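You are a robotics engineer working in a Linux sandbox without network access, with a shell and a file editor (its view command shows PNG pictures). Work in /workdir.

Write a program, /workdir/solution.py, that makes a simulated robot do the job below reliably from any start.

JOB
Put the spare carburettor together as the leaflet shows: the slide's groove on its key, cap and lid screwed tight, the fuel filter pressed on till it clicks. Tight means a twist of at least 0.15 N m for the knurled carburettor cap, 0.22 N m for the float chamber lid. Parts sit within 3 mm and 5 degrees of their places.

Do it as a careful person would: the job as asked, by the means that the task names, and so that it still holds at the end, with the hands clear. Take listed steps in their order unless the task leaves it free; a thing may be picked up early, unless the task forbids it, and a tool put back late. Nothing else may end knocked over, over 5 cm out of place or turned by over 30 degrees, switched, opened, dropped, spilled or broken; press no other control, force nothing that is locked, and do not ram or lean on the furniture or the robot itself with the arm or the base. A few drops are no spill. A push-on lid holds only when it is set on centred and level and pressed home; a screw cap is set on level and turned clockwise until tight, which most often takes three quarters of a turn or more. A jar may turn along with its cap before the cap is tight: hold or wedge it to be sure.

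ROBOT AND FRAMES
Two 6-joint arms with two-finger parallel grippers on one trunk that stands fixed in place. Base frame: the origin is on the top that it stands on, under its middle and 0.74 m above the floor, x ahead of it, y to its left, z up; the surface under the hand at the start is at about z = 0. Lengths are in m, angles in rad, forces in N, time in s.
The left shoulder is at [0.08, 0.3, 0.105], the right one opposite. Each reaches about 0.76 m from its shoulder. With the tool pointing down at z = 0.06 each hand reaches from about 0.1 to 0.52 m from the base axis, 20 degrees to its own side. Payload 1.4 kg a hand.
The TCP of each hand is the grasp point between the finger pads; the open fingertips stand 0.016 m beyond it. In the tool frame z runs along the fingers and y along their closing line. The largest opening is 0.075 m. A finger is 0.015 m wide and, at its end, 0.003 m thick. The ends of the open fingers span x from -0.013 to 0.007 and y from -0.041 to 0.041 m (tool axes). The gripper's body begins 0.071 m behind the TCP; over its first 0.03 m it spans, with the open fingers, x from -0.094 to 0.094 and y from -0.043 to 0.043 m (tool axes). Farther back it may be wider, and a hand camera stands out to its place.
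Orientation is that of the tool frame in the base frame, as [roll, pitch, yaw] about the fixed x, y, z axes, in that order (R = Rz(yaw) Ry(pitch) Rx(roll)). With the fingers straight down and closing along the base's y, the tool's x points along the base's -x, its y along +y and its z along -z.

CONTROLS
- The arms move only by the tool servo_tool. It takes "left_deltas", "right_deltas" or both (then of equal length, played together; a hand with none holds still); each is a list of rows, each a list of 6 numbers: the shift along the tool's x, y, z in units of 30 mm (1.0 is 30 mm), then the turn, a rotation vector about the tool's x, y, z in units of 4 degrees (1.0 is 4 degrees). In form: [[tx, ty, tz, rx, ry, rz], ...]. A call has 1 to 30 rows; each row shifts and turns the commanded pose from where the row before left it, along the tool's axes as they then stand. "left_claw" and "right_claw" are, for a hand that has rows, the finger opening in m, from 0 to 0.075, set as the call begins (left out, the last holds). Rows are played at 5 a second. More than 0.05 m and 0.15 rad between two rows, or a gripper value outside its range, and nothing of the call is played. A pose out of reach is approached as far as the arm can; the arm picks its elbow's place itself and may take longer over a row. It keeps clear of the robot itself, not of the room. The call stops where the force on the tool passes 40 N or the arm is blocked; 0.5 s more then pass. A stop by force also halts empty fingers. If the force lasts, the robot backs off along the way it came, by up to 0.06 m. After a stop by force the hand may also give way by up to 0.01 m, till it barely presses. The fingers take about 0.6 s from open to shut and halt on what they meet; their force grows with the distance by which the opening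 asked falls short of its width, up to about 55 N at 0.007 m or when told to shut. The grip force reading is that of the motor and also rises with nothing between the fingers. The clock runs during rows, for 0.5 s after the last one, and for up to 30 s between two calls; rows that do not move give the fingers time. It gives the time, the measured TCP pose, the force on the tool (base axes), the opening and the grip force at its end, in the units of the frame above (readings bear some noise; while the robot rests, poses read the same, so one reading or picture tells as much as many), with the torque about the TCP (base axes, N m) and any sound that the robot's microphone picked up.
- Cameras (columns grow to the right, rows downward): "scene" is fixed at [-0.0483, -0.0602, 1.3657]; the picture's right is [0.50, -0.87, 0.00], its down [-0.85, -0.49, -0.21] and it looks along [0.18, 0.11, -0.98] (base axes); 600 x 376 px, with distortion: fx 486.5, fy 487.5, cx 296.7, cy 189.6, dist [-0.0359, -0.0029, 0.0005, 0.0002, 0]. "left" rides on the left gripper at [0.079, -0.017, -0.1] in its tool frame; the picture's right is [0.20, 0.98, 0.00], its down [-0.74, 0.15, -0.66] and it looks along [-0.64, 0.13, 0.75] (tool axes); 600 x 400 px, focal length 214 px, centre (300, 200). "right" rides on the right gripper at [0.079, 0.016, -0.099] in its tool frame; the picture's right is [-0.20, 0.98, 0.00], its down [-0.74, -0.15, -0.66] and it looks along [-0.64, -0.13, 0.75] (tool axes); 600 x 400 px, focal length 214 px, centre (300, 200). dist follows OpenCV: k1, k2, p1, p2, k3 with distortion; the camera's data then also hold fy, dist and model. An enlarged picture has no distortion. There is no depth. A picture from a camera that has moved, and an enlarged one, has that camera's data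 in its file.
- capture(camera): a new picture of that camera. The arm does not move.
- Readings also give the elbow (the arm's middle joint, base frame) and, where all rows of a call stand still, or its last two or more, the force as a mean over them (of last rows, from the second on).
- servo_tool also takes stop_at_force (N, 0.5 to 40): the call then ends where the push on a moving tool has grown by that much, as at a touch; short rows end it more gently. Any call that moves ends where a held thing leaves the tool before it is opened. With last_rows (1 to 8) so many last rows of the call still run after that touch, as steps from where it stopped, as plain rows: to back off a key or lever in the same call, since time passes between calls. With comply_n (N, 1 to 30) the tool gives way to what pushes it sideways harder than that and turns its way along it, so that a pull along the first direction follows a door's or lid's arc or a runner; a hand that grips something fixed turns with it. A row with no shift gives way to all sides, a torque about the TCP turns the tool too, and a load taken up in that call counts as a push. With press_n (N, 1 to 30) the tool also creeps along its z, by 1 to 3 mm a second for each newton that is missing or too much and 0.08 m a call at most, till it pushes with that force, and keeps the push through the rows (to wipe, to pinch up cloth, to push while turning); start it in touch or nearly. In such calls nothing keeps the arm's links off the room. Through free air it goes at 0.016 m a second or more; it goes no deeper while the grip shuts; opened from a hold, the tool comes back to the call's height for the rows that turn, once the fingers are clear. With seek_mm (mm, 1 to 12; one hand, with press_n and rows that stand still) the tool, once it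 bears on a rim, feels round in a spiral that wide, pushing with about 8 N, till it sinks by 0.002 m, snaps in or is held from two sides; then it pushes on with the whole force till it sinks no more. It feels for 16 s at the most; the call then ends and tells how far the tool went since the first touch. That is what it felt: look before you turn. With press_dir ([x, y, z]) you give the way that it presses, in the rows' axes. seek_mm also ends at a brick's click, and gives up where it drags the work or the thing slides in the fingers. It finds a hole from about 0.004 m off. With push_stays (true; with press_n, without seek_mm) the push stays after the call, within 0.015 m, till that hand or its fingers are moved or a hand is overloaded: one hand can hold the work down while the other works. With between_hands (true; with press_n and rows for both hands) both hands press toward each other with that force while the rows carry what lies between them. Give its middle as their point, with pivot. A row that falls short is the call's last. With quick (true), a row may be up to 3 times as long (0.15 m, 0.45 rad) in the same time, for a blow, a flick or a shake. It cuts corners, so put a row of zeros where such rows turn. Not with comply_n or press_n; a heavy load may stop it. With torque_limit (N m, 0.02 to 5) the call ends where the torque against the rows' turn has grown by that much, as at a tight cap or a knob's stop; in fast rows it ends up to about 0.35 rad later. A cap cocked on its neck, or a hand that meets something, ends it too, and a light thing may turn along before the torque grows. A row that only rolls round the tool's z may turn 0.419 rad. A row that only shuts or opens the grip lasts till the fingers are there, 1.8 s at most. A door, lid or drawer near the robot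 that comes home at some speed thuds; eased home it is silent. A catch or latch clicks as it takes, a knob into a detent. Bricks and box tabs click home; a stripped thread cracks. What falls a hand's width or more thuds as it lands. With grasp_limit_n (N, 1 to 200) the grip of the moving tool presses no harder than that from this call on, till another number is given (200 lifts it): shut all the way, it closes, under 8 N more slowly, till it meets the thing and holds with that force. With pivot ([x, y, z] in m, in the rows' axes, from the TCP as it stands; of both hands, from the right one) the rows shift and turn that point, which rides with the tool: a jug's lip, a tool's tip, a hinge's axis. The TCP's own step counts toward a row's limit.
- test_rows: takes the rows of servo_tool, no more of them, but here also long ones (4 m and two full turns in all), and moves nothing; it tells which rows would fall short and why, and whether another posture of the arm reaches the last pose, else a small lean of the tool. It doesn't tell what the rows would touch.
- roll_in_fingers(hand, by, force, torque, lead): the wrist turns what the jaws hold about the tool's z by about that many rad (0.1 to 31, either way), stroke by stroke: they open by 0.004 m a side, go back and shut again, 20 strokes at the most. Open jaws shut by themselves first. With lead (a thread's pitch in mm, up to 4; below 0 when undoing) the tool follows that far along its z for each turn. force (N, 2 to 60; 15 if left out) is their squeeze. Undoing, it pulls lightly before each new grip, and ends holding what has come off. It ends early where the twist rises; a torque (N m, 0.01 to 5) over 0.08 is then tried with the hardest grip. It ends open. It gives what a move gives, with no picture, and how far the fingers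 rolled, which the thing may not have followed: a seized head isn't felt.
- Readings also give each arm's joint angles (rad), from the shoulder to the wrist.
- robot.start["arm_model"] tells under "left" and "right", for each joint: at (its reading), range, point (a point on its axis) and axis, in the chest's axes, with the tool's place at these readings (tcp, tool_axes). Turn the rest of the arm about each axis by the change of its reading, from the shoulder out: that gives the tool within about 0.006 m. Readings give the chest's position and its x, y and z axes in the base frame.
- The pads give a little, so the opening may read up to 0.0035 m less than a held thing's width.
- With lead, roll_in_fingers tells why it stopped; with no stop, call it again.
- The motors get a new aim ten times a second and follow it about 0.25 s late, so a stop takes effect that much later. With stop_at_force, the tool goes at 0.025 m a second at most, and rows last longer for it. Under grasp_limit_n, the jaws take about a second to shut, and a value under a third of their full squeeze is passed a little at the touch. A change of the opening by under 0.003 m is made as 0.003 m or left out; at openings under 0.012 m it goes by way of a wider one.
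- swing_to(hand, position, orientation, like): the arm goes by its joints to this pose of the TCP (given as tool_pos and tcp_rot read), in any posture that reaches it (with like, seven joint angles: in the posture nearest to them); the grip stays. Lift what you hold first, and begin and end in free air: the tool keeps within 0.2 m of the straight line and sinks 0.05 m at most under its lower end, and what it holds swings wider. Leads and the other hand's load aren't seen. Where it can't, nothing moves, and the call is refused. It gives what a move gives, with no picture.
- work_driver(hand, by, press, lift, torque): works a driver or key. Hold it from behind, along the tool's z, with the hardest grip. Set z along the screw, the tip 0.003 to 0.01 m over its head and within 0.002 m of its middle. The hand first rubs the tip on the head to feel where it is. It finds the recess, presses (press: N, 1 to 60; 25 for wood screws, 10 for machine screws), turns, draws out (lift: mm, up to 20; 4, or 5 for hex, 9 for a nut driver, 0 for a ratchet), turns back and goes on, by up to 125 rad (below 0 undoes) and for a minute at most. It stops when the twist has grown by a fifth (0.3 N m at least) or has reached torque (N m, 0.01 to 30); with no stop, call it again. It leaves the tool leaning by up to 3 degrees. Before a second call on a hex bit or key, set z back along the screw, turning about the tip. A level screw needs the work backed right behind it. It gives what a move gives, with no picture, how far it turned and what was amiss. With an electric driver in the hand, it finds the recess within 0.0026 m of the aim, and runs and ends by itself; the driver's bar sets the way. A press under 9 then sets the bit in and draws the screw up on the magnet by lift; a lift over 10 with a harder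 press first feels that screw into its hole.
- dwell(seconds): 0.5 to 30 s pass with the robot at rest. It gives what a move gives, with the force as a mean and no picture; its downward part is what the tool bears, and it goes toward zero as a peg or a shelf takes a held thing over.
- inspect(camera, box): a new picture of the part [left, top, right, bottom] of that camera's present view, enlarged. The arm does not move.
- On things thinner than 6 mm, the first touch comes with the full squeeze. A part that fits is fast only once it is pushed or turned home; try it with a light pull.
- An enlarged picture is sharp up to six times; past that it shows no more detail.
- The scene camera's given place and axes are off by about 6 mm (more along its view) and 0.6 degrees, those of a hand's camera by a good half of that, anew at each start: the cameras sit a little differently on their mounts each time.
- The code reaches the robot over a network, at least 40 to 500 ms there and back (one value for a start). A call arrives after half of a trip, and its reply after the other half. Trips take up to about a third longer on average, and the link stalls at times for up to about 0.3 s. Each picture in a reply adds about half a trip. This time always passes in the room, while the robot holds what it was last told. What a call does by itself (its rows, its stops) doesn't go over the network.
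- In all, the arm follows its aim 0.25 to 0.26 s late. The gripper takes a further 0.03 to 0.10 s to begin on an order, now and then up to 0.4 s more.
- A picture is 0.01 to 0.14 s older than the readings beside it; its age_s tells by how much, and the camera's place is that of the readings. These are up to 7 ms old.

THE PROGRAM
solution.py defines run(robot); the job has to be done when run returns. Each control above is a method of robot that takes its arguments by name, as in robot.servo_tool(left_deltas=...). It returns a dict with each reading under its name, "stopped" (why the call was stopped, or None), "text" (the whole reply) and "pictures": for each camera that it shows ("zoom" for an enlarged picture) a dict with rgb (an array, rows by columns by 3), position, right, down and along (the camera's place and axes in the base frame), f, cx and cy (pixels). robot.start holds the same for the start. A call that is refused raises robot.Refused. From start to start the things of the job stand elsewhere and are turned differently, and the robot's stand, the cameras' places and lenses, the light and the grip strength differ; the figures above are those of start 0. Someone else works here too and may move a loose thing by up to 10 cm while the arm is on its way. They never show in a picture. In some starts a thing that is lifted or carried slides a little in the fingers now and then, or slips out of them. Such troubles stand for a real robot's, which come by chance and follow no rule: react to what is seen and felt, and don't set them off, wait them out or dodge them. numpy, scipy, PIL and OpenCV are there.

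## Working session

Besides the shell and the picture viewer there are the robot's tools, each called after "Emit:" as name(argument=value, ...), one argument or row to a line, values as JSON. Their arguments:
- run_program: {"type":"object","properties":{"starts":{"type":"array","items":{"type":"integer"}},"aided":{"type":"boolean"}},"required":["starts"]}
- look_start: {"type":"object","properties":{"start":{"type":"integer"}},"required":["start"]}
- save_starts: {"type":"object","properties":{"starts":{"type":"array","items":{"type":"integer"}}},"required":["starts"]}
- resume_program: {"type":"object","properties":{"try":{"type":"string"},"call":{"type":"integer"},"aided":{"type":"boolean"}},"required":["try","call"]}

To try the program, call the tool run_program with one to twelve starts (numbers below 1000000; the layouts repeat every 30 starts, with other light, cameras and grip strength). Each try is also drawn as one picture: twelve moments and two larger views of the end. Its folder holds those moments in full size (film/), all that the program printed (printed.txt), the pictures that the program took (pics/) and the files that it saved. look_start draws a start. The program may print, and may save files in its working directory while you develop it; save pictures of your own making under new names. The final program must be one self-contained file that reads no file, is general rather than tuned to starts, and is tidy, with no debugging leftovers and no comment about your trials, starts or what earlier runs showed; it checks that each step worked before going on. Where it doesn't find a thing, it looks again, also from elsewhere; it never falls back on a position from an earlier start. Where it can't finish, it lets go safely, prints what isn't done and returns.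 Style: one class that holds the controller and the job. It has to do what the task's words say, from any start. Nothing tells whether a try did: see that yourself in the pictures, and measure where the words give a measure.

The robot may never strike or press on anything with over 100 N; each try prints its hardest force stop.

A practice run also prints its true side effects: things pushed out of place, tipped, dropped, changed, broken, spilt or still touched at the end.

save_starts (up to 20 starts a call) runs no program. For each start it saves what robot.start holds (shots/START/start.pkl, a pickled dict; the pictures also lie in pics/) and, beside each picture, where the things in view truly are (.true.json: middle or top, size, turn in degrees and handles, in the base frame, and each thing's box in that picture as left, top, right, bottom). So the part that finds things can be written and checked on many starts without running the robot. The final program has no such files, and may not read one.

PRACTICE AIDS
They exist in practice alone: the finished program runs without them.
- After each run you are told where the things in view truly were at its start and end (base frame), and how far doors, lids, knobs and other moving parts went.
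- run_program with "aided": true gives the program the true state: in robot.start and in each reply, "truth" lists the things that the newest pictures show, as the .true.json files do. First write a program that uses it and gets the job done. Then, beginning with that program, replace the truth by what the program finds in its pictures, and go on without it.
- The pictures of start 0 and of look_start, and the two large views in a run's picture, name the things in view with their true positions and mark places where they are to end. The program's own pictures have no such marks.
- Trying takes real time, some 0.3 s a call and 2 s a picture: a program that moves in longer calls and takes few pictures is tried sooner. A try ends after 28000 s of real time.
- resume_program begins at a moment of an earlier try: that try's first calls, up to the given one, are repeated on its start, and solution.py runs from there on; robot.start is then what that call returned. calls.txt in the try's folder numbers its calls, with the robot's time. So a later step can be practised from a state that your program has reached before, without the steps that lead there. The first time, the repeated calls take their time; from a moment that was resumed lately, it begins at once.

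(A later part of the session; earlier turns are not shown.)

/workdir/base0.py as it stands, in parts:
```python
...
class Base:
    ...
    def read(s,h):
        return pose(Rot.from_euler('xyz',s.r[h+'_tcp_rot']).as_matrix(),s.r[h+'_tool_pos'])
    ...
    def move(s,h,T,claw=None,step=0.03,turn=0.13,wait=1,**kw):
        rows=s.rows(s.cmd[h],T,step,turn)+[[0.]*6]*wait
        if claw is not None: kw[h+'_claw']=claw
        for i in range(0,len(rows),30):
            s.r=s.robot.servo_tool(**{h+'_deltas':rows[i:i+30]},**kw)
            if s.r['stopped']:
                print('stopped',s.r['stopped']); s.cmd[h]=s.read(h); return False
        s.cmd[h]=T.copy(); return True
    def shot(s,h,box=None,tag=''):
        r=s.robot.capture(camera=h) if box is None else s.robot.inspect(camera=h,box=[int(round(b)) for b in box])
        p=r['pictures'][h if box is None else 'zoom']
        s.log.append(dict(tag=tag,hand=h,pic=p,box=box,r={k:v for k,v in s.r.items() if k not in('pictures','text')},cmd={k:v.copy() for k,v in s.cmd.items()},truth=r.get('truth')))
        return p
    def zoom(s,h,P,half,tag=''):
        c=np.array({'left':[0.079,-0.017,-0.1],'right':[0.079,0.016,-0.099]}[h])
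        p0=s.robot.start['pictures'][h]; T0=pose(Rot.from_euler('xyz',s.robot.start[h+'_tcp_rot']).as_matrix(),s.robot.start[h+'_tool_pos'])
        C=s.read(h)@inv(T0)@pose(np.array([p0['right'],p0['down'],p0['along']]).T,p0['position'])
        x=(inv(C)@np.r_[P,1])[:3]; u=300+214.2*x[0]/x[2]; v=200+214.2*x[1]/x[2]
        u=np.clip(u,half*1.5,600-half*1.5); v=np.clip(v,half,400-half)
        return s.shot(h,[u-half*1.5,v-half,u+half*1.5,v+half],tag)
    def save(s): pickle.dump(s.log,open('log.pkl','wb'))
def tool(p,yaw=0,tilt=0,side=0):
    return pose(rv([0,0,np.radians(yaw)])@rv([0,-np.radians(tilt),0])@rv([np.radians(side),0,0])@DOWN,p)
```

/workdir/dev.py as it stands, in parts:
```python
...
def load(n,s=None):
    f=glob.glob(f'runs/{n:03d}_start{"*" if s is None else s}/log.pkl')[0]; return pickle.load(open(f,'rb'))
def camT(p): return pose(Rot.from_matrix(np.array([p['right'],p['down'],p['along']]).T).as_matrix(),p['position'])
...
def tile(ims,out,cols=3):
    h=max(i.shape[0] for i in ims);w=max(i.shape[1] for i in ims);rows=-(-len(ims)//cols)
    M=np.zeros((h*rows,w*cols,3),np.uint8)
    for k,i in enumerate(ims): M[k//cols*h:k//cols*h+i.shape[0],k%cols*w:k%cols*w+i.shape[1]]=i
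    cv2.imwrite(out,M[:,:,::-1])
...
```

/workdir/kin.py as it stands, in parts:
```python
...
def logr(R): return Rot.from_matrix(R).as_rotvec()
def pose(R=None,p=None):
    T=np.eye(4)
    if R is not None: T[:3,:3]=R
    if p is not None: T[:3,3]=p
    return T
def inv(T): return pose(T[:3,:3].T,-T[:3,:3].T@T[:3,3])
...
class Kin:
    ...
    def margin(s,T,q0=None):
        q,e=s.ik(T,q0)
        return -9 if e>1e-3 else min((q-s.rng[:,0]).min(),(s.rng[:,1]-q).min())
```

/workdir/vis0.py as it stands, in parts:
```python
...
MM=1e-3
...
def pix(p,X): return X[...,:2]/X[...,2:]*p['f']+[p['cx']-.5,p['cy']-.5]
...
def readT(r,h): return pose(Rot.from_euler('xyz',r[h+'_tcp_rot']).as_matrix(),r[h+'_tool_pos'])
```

View /workdir/v/a.png

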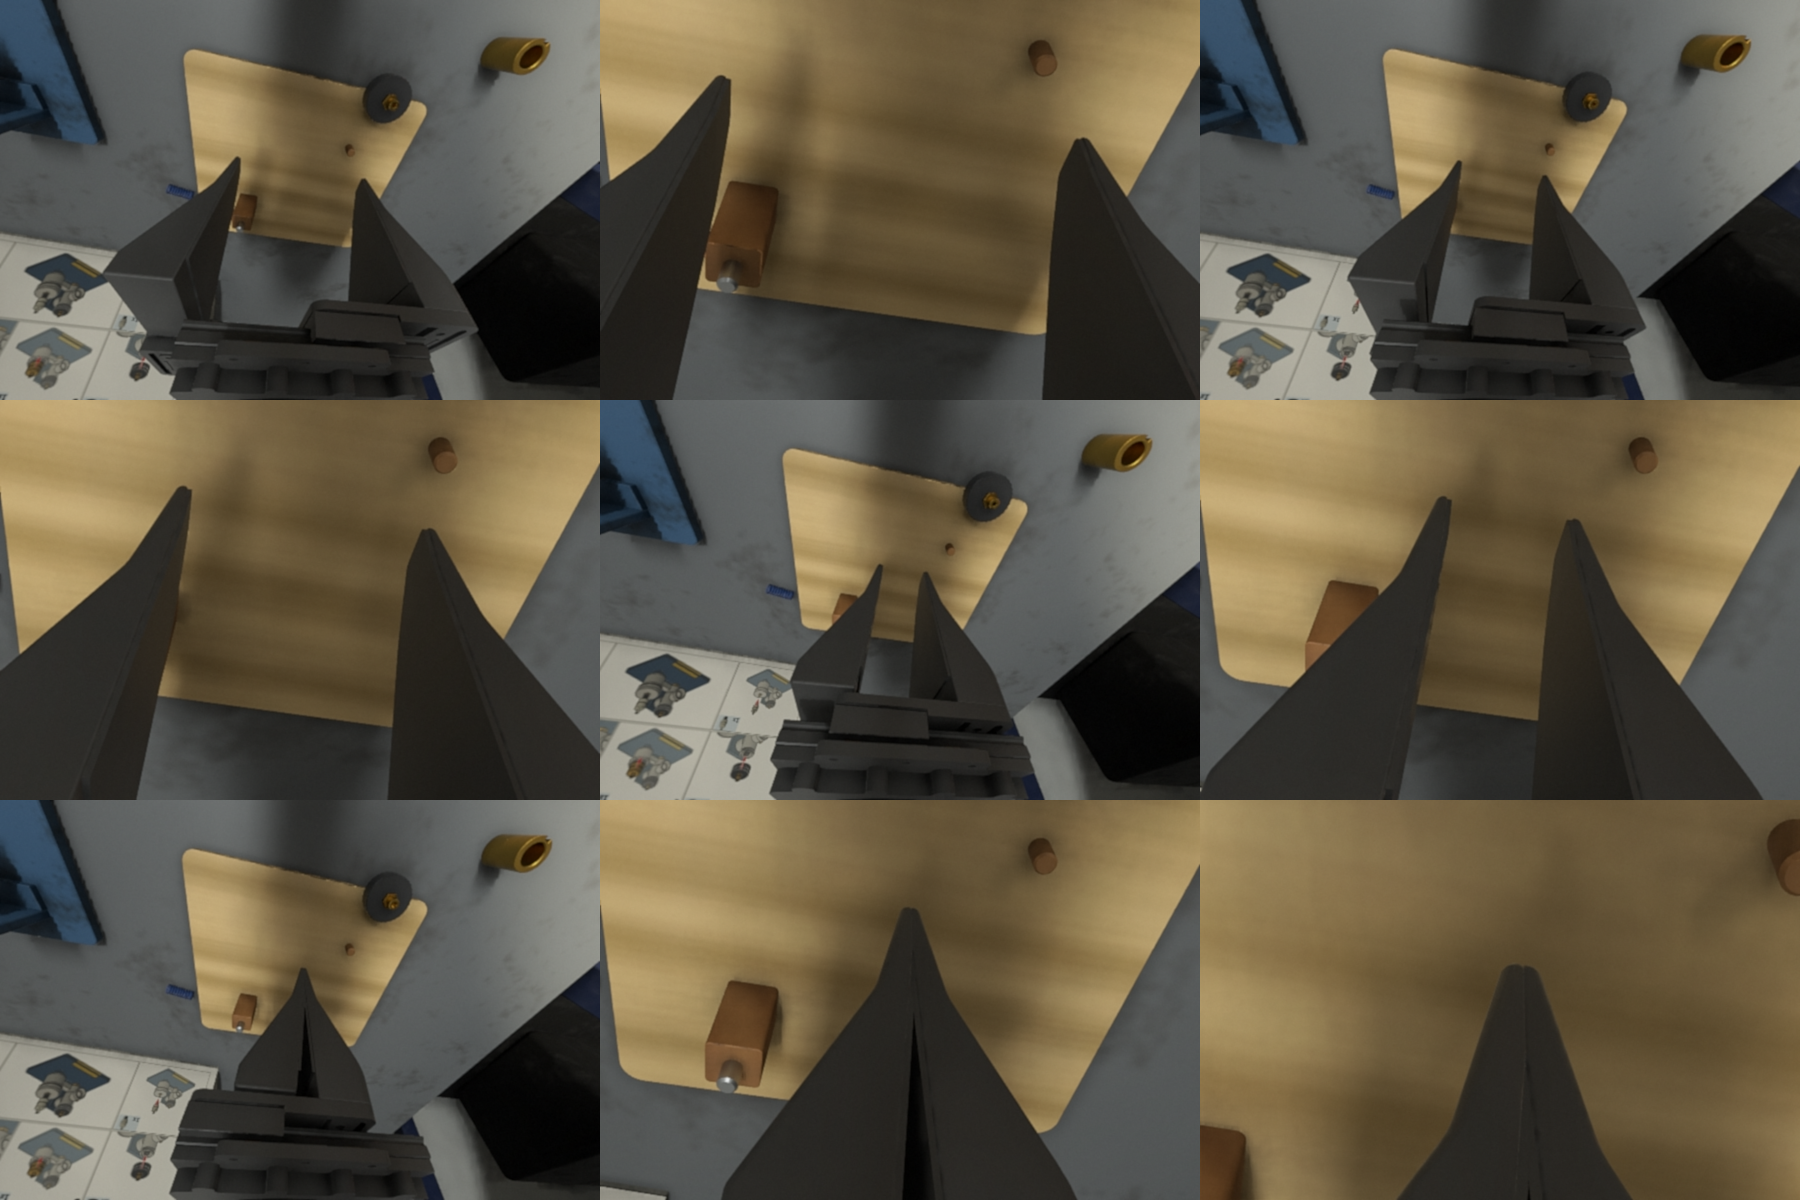

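View /workdir/v/b.png

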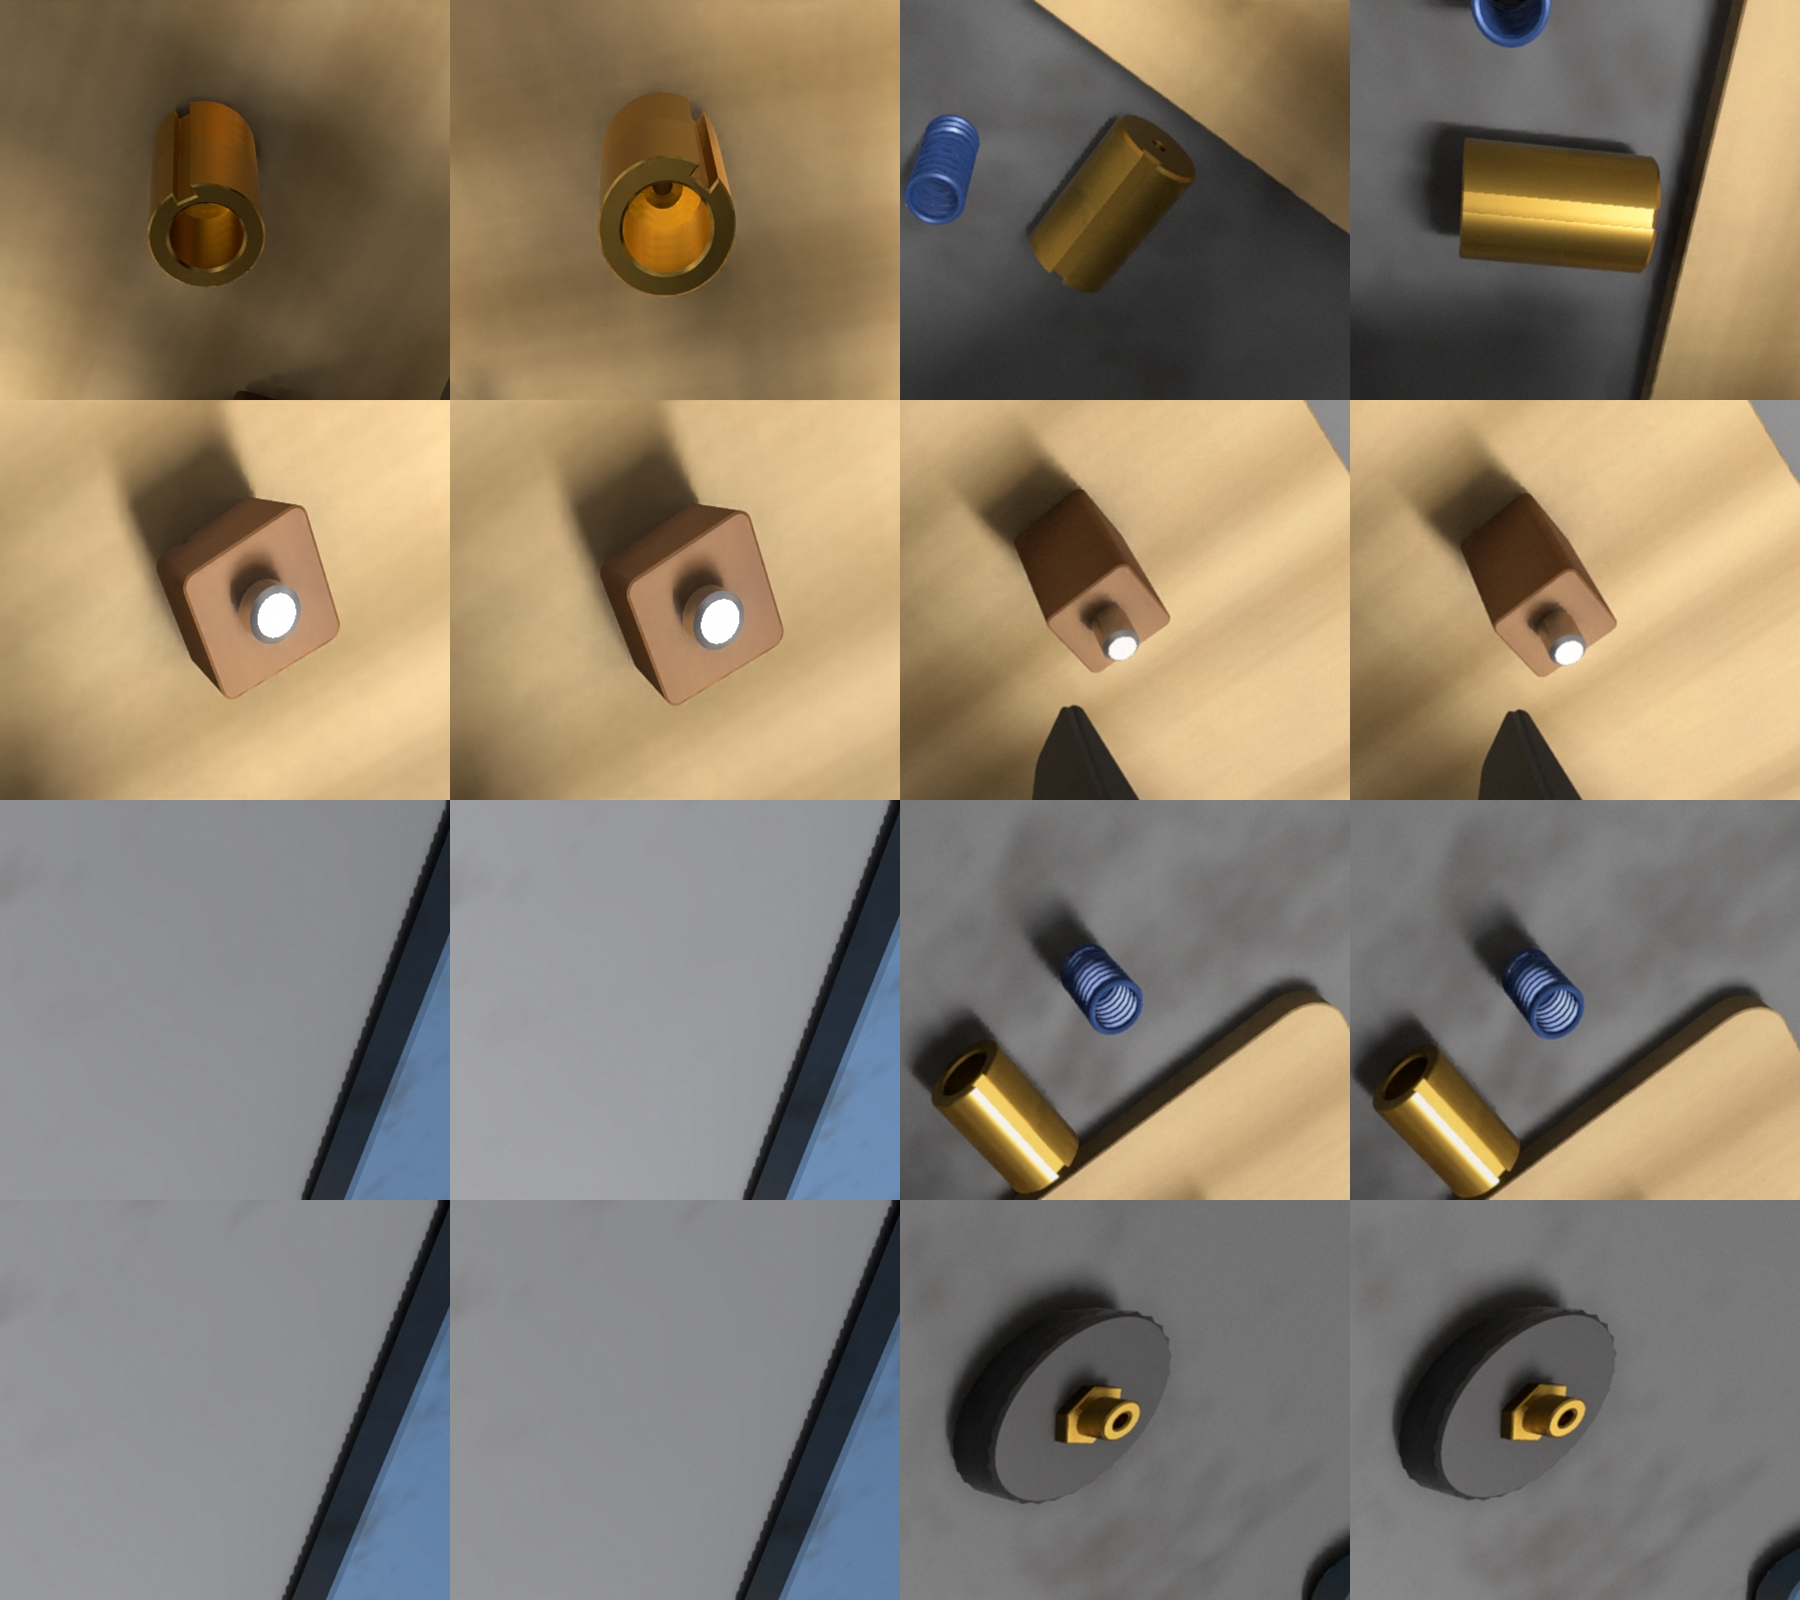

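View /workdir/v/c.png

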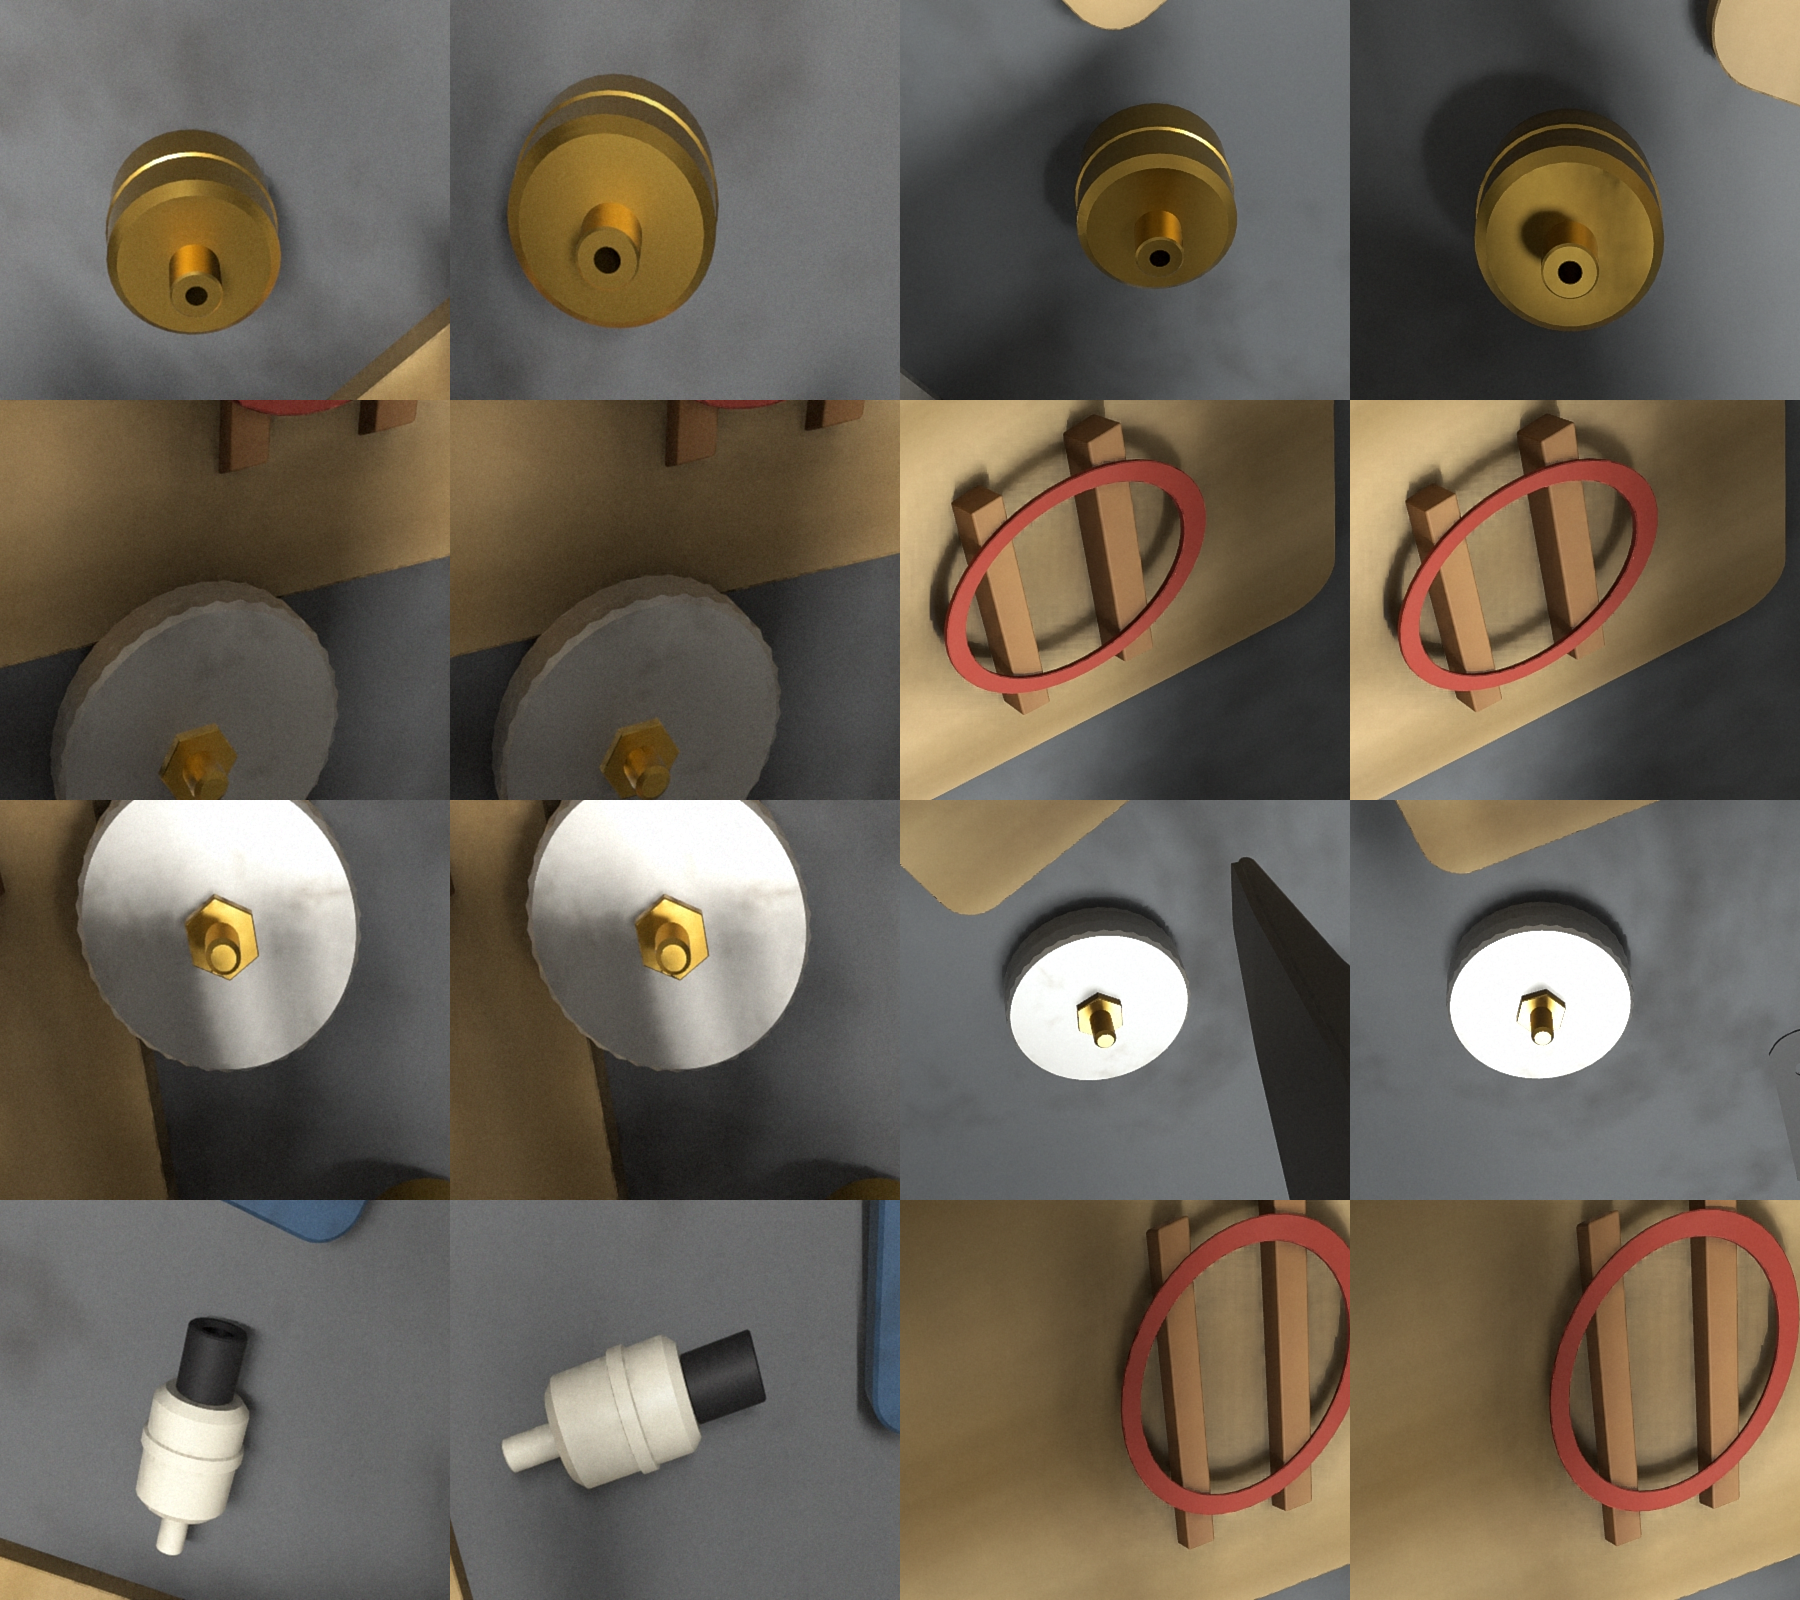

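```bash
cd /workdir; python3 - <<'EOF'
from vis0 import *
L=load(6,1)
for e in L:
    h=e['hand'];T=readT(e['r'],h);C=e['cmd'][h]
    if e['tag'][1]!='0': print(e['tag'][:12],(T[:3,3]-C[:3,3])*1e3,np.degrees(logr(T[:3,:3]@C[:3,:3].T)),e['r'][h+'_joint angles'])
EOF
head -c 600 runs/006_start1/calls.txt; sed -n '24,28p' runs/006_start1/calls.txt | cut -c1-400
```

```text
throttle sli [ 0.4 -0.2  0. ] [0.05 0.36 0.25] [-0.12, -0.265, 0.0, 2.213, 1.199, 1.574, -1.339]
throttle sli [0.54 0.42 0.4 ] [ 0.18 -0.15 -0.11] [-0.197, -0.014, 0.0, 1.997, 1.155, 1.573, -0.375]
throttle sli [1.01 0.46 0.5 ] [ 0.16 -0.25 -0.22] [-0.38, -0.244, 0.0, 2.196, 1.187, 1.573, 0.487]
throttle sli [ 1.02 -0.4   0.1 ] [ 0.1   0.06 -0.12] [-0.661, -0.25, 0.0, 2.203, 1.189, 1.573, 1.255]
jet needle [-43.1  57.1  35. ] [   0.1     0.06 -124.11] [-0.541, -0.372, 0.0, 2.145, 1.367, 1.573, 2.053]
jet needle [-75.01  73.54  34.9 ] [ -0.07  -0.12 176.17] [-0.545, -0.375, 0.0, 2.149, 1.367, 1.573, 2.056]
jet needle [-19.46  74.81  35.  ] [ -0.34   0.1  116.69] [-0.557, -0.375, 0.0, 2.15, 1.367, 1.566, 2.051]
jet needle [-44.25  39.72  34.8 ] [-0.3  -0.07 57.09] [-0.56, -0.375, 0.0, 2.15, 1.367, 1.566, 2.054]
slide spring [-142.4  179.    78.3] [   0.09   -0.32 -102.12] [-0.565, -0.351, 0.0, 1.96, 1.531, 1.566, 2.051]
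slide spring [-167.14  206.2    78.4 ] [   0.68   -0.72 -161.43] [-0.581, -0.358, 0.0, 1.965, 1.531, 1.56, 2.047]
slide spring [-114.26  186.66   78.4 ] [ -0.72   0.23 138.97] [-0.579, -0.358, 0.0, 1.965, 1.531, 1.56, 2.056]
slide spring [-151.27  162.58   78.5 ] [-0.56 -0.26 79.49] [-0.588, -0.361, 0.0, 1.967, 1.531, 1.56, 2.054]
knurled carb [-90.5 201.8  78.5] [  0.11  -1.05 -93.4 ] [-0.6, -0.361, 0.0, 1.969, 1.531, 1.555, 2.053]
knurled carb [-111.47  230.64   78.7 ] [   0.98   -1.03 -153.4 ] [-0.604, -0.365, 0.0, 1.97, 1.531, 1.555, 2.049]
knurled carb [-61.33 205.31  78.7 ] [ -1.26   0.37 146.99] [-0.604, -0.365, 0.0, 1.97, 1.531, 1.555, 2.056]
knurled carb [-101.13  185.82   79.  ] [-1.29 -0.34 87.68] [-0.618, -0.37, 0.0, 1.972, 1.531, 1.552, 2.054]
brass float [ 1.9 -0.3 -0.1] [0.17 0.09 0.49] [0.609, -0.508, 0.0, 2.361, 1.288, 1.567, 1.234]
brass float [-0.34 -0.08  0.1 ] [-0.07  0.1  -0.14] [0.747, -0.237, 0.0, 2.192, 1.189, 1.571, 0.337]
brass float [-1.52  9.82  1.8 ] [ 2.32  0.05 -3.7 ] [0.988, -0.489, 0.0, 2.337, 1.258, 1.55, -0.408]
brass float [ 0.02 -0.73 -0.2 ] [-0.03  0.02 -0.05] [1.379, -0.485, 0.0, 2.349, 1.278, 1.571, -1.129]
red fibre wa [-93.6  77.7  33.4] [  0.21  -0.25 -96.03] [1.075, -0.653, 0.0, 2.29, 1.503, 1.576, -2.051]
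red fibre wa [-127.25   92.53   33.6 ] [   0.41    0.04 -155.05] [1.087, -0.66, 0.0, 2.292, 1.506, 1.574, -2.056]
red fibre wa [-70.96  95.06  33.6 ] [ -0.33  -0.23 144.94] [1.087, -0.66, 0.0, 2.292, 1.506, 1.574, -2.056]
red fibre wa [-96.62  58.28  32.6 ] [-0.73 -0.2  86.55] [1.121, -0.665, 0.0, 2.297, 1.51, 1.583, -2.051]
float chambe [-27.2  25.   17.7] [ -0.87   0.41 173.33] [0.913, -0.555, 0.0, 2.313, 1.382, 1.583, -0.838]
float chambe [-61.3   32.79  17.7 ] [ -0.75  -0.06 113.34] [0.913, -0.555, 0.0, 2.313, 1.382, 1.583, -0.838]
float chambe [-6.73 46.83 17.8 ] [-0.54 -0.37 53.22] [0.913, -0.555, 0.0, 2.313, 1.382, 1.583, -0.838]
float chambe [-21.36   5.87  17.8 ] [-0.27 -0.57 -6.78] [0.913, -0.555, 0.0, 2.313, 1.382, 1.583, -0.838]
fuel filter [-4.2 -9.2 15.5] [-0.32 -0.52 -6.64] [0.576, 0.079, 0.0, 1.838, 1.22, 1.581, 1.529]
fuel filter [ -3.13 -12.41  17.3 ] [-0.28 -0.68 -7.04] [0.597, 0.34, 0.0, 1.513, 1.283, 1.581, 0.51]
fuel filter [-7.36 -7.06 16.2 ] [-0.22 -0.57 -7.05] [0.745, 0.134, 0.0, 1.775, 1.227, 1.58, -0.387]
fuel filter [-2.1  -6.55 15.5 ] [-0.13 -0.66 -7.06] [0.935, 0.138, 0.0, 1.775, 1.223, 1.581, -1.244]
1 2.4 s servo_tool
2 4.5 s servo_tool
3 4.6 s capture
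4 4.8 s inspect
5 7.2 s servo_tool
6 7.3 s capture
7 7.7 s inspect
8 10.0 s servo_tool
9 10.1 s capture
10 10.4 s inspect
11 12.7 s servo_tool
12 12.8 s capture
13 13.1 s inspect
14 13.3 s inspect
15 15.4 s servo_tool
16 15.6 s capture
17 18.5 s servo_tool
18 18.7 s inspect
19 21.4 s servo_tool
20 21.6 s inspect
21 24.3 s servo_tool
22 24.4 s inspect
23 27.2 s servo_tool
24 27.3 s inspect
25 28.6 s servo_tool
26 30.6 s servo_tool
27 30.7 s inspect
28 31.7 s servo_tool
29 31.8 s inspect
30 32.8 s servo_tool
31 32.9 s inspect
32 33.9 s servo_24 27.3 s inspect
25 28.6 s servo_tool
26 30.6 s servo_tool
27 30.7 s inspect
28 31.7 s servo_tool
```

```bash
cd /workdir
cat > e4.py <<'EOF'
def run(robot):
    b=Base(robot)
    b.move('left',tool([0.30,0.14,0.14],0),claw=0.02)
    b.move('right',tool([0.34,-0.2,0.15],45))
    b.move('right',tool([0.34,-0.06,0.16],80,tilt=25)); print(b.r['text'][-300:])
    b.shot('right',None,'a'); b.zoom('right',[0.32,0.14,0.2],100,'a'); b.zoom('right',[0.30,0.14,0.14],34,'a')
    b.move('left',tool([0.30,0.14,0.14],-90))
    b.shot('right',None,'b'); b.zoom('right',[0.30,0.14,0.2],100,'b')
    b.move('left',tool([0.30,0.14,0.14],0),claw=0.075)
    b.move('left',tool([0.30,0.14,0.25],0)); print(b.r['text'][-700:]); print(b.r.keys())
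    b.save()
EOF
cat kin.py base0.py e4.py > solution.py
```

```text
(no output)
```

Emit:
run_program(
  starts=[1],
  aided=true,
)

```text
start 1: the program ran to its end; ended at 16 s after 11 calls; force stops 0; side effects: none; picture: runs/007_start1/film.png
truly, at the start (base frame, m): spare carburettor middle [0.235, 0.027, 0.046], turned -90.0 degrees; throttle slide middle [0.242, 0.366, 0.026], turned -124.0 degrees; slide spring middle [0.39, 0.193, 0.013], turned 37.0 degrees; brass float middle [0.14, -0.191, 0.018], turned 129.0 degrees; red fibre washer middle [0.25, -0.283, 0.018], turned -90.0 degrees; knurled carburettor cap middle [0.335, 0.174, 0.013], turned 56.0 degrees; float chamber lid middle [0.178, -0.264, 0.018], turned -86.0 degrees; fuel filter middle [0.285, -0.097, 0.01], turned 102.0 degrees; float parts board middle [0.295, -0.238, 0.01], turned -90.0 degrees; slide parts board middle [0.244, 0.347, 0.023], turned -78.0 degrees; carburettor leaflet middle [0.517, -0.027, 0.133], turned -91.0 degrees
truly, at the end (base frame, m): spare carburettor middle [0.235, 0.027, 0.046], turned -90.0 degrees; throttle slide middle [0.242, 0.366, 0.026], turned -124.0 degrees; slide spring middle [0.39, 0.193, 0.013], turned 37.0 degrees; brass float middle [0.14, -0.191, 0.018], turned 129.0 degrees; knurled carburettor cap middle [0.335, 0.174, 0.013], turned 56.0 degrees; fuel filter middle [0.285, -0.097, 0.01], turned 102.0 degrees; carburettor leaflet middle [0.517, -0.027, 0.133], turned -91.0 degrees; float parts board middle [0.295, -0.238, 0.01], turned -90.0 degrees; slide parts board middle [0.244, 0.347, 0.023], turned -78.0 degrees
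51
right_finger_force: 0.2
right_joint angles: [0.653, 0.197, 0.0, 1.47, 1.147, 1.279, -0.691]
right_elbow: [0.117, -0.256, 0.364]
right joints allow a turn about the tool's z of: [2.793, -1.396]
chest position: [0.0001, 0.0001, 0.1049]
chest axes: [[1.0, 0.0, 0.0], [0.0, 1.0, 0.0], [0.0, 0.0, 1.0]]
: [0.511, 0.222, 0.0, 1.386, 1.531, 1.569, 0.51]
left_elbow: [0.128, 0.262, 0.363]
left hand out of reach, approached as far as the arm can: row 2 (row 2: joint 4 at its end (1 is at the shoulder); short by 0.023 m and 0.0 rad)
right_tool_pos: [0.339, -0.0603, 0.1603]
right_tcp_rot: [3.136, 0.434, -1.749]
right_force: [-0.5, -1.5, 0.4]
right_wrist_torque: [-0.01, 0.01, -0.05]
right_finger_gap: 0.0751
right_finger_force: 0.0
right_joint angles: [0.653, 0.199, 0.0, 1.47, 1.147, 1.279, -0.691]
right_elbow: [0.117, -0.256, 0.364]
left joints allow a turn about the tool's z of: [2.618, -1.571]
chest position: [0.0001, 0.0001, 0.1049]
chest axes: [[1.0, 0.0, 0.0], [0.0, 1.0, 0.0], [0.0, 0.0, 1.0]]
dict_keys(['stopped', 'text', 'time_s', 'left_tool_pos', 'left_tcp_rot', 'left_force', 'left_wrist_torque', 'left_finger_gap', 'left_finger_force', 'left_joint angles', 'left_elbow', 'left hand out of reach, approached as far as the arm can', 'right_tool_pos', 'right_tcp_rot', 'right_force', 'right_wrist_torque', 'right_finger_gap', 'right_finger_force', 'right_joint angles', 'right_elbow', "left joints allow a turn about the tool's z of", 'chest position', 'chest axes', 'truth', 'pictures'])
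```

```bash
cd /workdir; python3 - <<'EOF'
from dev import *
L=load(7)
tile([(255*(e['pic']['rgb'][::-1,::-1]/255.)**.6).astype(np.uint8) for e in L],'v/a.png',3)
EOF
```

```text
(no output)
```

View /workdir/v/a.png

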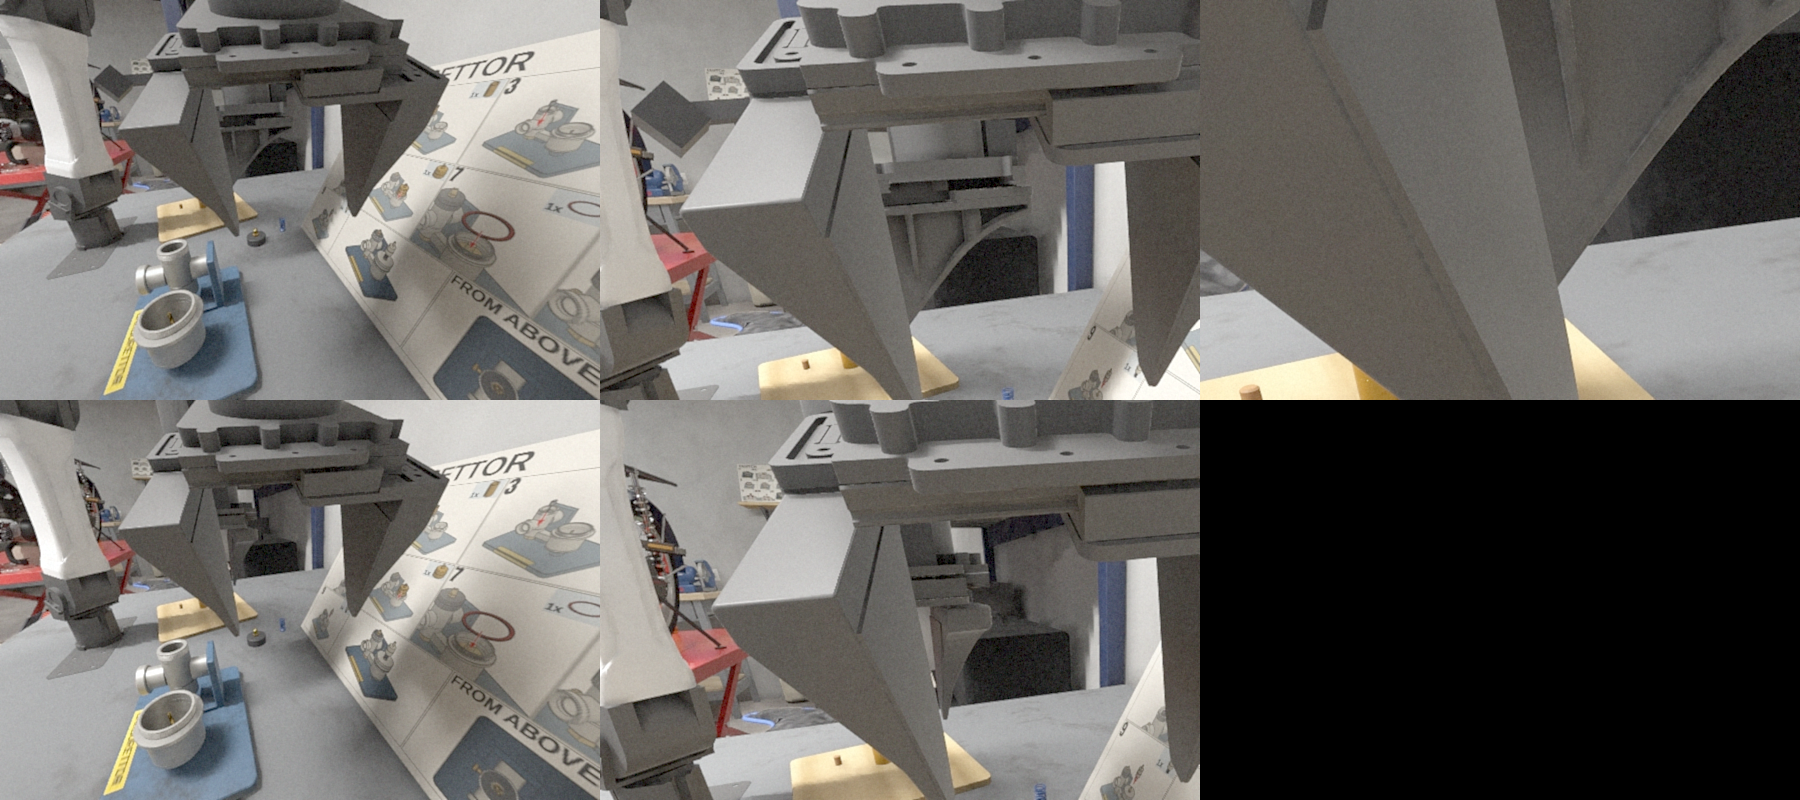

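```bash
cd /workdir; cat > e4.py <<'EOF'
def run(robot):
    b=Base(robot); h='right'
    sc=robot.start['pictures']['scene']; P=np.array([0.48,-0.33,0.27])
    y=np.array(sc['position'])-(P-[0.08,0,0]); y/=np.linalg.norm(y); z=np.array([1.,0,0]); z-=y*(z@y); z/=np.linalg.norm(z)
    for tag,yy in(('a',y),('b',np.cross(y,z))):
      for s in(1,-1):
        R=np.array([np.cross(s*yy,z),s*yy,z]).T
        print(tag,s,b.kin[h].margin(pose(R,P)))
        try: b.r=robot.swing_to(hand=h,position=list(P),orientation=list(Rot.from_matrix(R).as_euler('xyz')))
        except robot.Refused as e: print(e); continue
        b.cmd[h]=b.read(h)
        b.move(h,b.cmd[h],claw=0.02,wait=5)
        for c,half in((P-z*.09,55),(P,12)):
            x=np.array([sc['right'],sc['down'],sc['along']])@(c-sc['position']); u=sc['cx']+sc['f']*x[0]/x[2]; v=sc['cy']+sc['f']*x[1]/x[2]
            b.shot('scene',[max(0,u-half*1.6),max(0,v-half),min(600,u+half*1.6),v+half],tag)
        break
    b.save()
EOF
cat kin.py base0.py e4.py > solution.py
```

```text
(no output)
```

Emit:
run_program(
  starts=[10],
  aided=true,
)

```text
start 10: the program ran to its end; ended at 1 s after 4 calls; force stops 0; side effects: none; picture: runs/008_start10/film.png
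truly, at the start (base frame, m): spare carburettor middle [0.285, 0.027, 0.046], turned -90.0 degrees; throttle slide middle [0.213, 0.224, 0.017], turned 23.0 degrees; jet needle middle [0.422, 0.292, 0.033], turned -83.0 degrees; slide spring middle [0.425, 0.321, 0.022], turned -130.0 degrees; brass float middle [0.44, -0.283, 0.018], turned -176.0 degrees; red fibre washer middle [0.215, -0.318, 0.018], turned -98.0 degrees; knurled carburettor cap middle [0.382, 0.287, 0.022], turned -172.0 degrees; float chamber lid middle [0.26, -0.125, 0.013], turned 119.0 degrees; fuel filter middle [0.474, -0.221, 0.01], turned 57.0 degrees; slide parts board middle [0.377, 0.331, 0.023], turned -83.0 degrees; float parts board middle [0.265, -0.28, 0.01], turned -98.0 degrees; carburettor leaflet middle [0.614, 0.057, 0.133], turned -87.0 degrees
truly, at the end (base frame, m): spare carburettor middle [0.285, 0.027, 0.046], turned -90.0 degrees; throttle slide middle [0.213, 0.224, 0.017], turned 23.0 degrees; jet needle middle [0.422, 0.292, 0.033], turned -83.0 degrees; slide spring middle [0.425, 0.321, 0.022], turned -130.0 degrees; brass float middle [0.44, -0.283, 0.018], turned -176.0 degrees; red fibre washer middle [0.215, -0.318, 0.018], turned -98.0 degrees; knurled carburettor cap middle [0.382, 0.287, 0.022], turned -172.0 degrees; float chamber lid middle [0.26, -0.125, 0.013], turned 119.0 degrees; fuel filter middle [0.474, -0.221, 0.01], turned 57.0 degrees; slide parts board middle [0.377, 0.331, 0.023], turned -83.0 degrees; float parts board middle [0.265, -0.28, 0.01], turned -98.0 degrees; carburettor leaflet middle [0.614, 0.057, 0.133], turned -87.0 degrees
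a 1 0.3078045106974412
it found no way there; nothing moved
a -1 0.06739578311907546
it found no way there; nothing moved
b 1 0.4549759939877789
it found no way there; nothing moved
b -1 -0.7254447007829028
it found no way there; nothing moved
```

```bash
cd /workdir; python3 - <<'EOF'
from vis0 import *
L=load(8); ims=[]
for e in L:
    p=e['pic']; T=readT(e['r'],'right'); M=inv(camT(p))@T; fine=p['f']>3000
    s=10 if fine else 2.2; H=600;W=600
    zz,xx=np.mgrid[0:H,0:W]; a=(xx-300)/s; z=(zz-(400 if fine else 540))/s
    P=np.stack([a,0*a,z] if e['tag']=='a' else [0*a,a,z],-1)*MM
    uv=pix(p,P@M[:3,:3].T+M[:3,3]).astype(np.float32)
    im=(255*(cv2.remap(p['rgb'],uv[...,0],uv[...,1],cv2.INTER_LINEAR)/255.)**.6).astype(np.uint8)
    st=10 if fine else 50
    for k in range(-300,300,st):
        u=int(300+k*s); v=int((400 if fine else 540)+k*s)
        cv2.line(im,(u,0),(u,H),(255,255,0) if k else (255,0,0),1); cv2.line(im,(0,v),(W,v),(255,255,0) if k else (255,0,0),1)
    ims.append(im)
tile(ims,'v/a.png',2)
EOF
```

```text
Traceback (most recent call last):
  File "<stdin>", line 15, in <module>
  File "/workdir/dev.py", line 13, in tile
    h=max(i.shape[0] for i in ims);w=max(i.shape[1] for i in ims);rows=-(-len(ims)//cols)
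ValueError: max() iterable argument is empty
```

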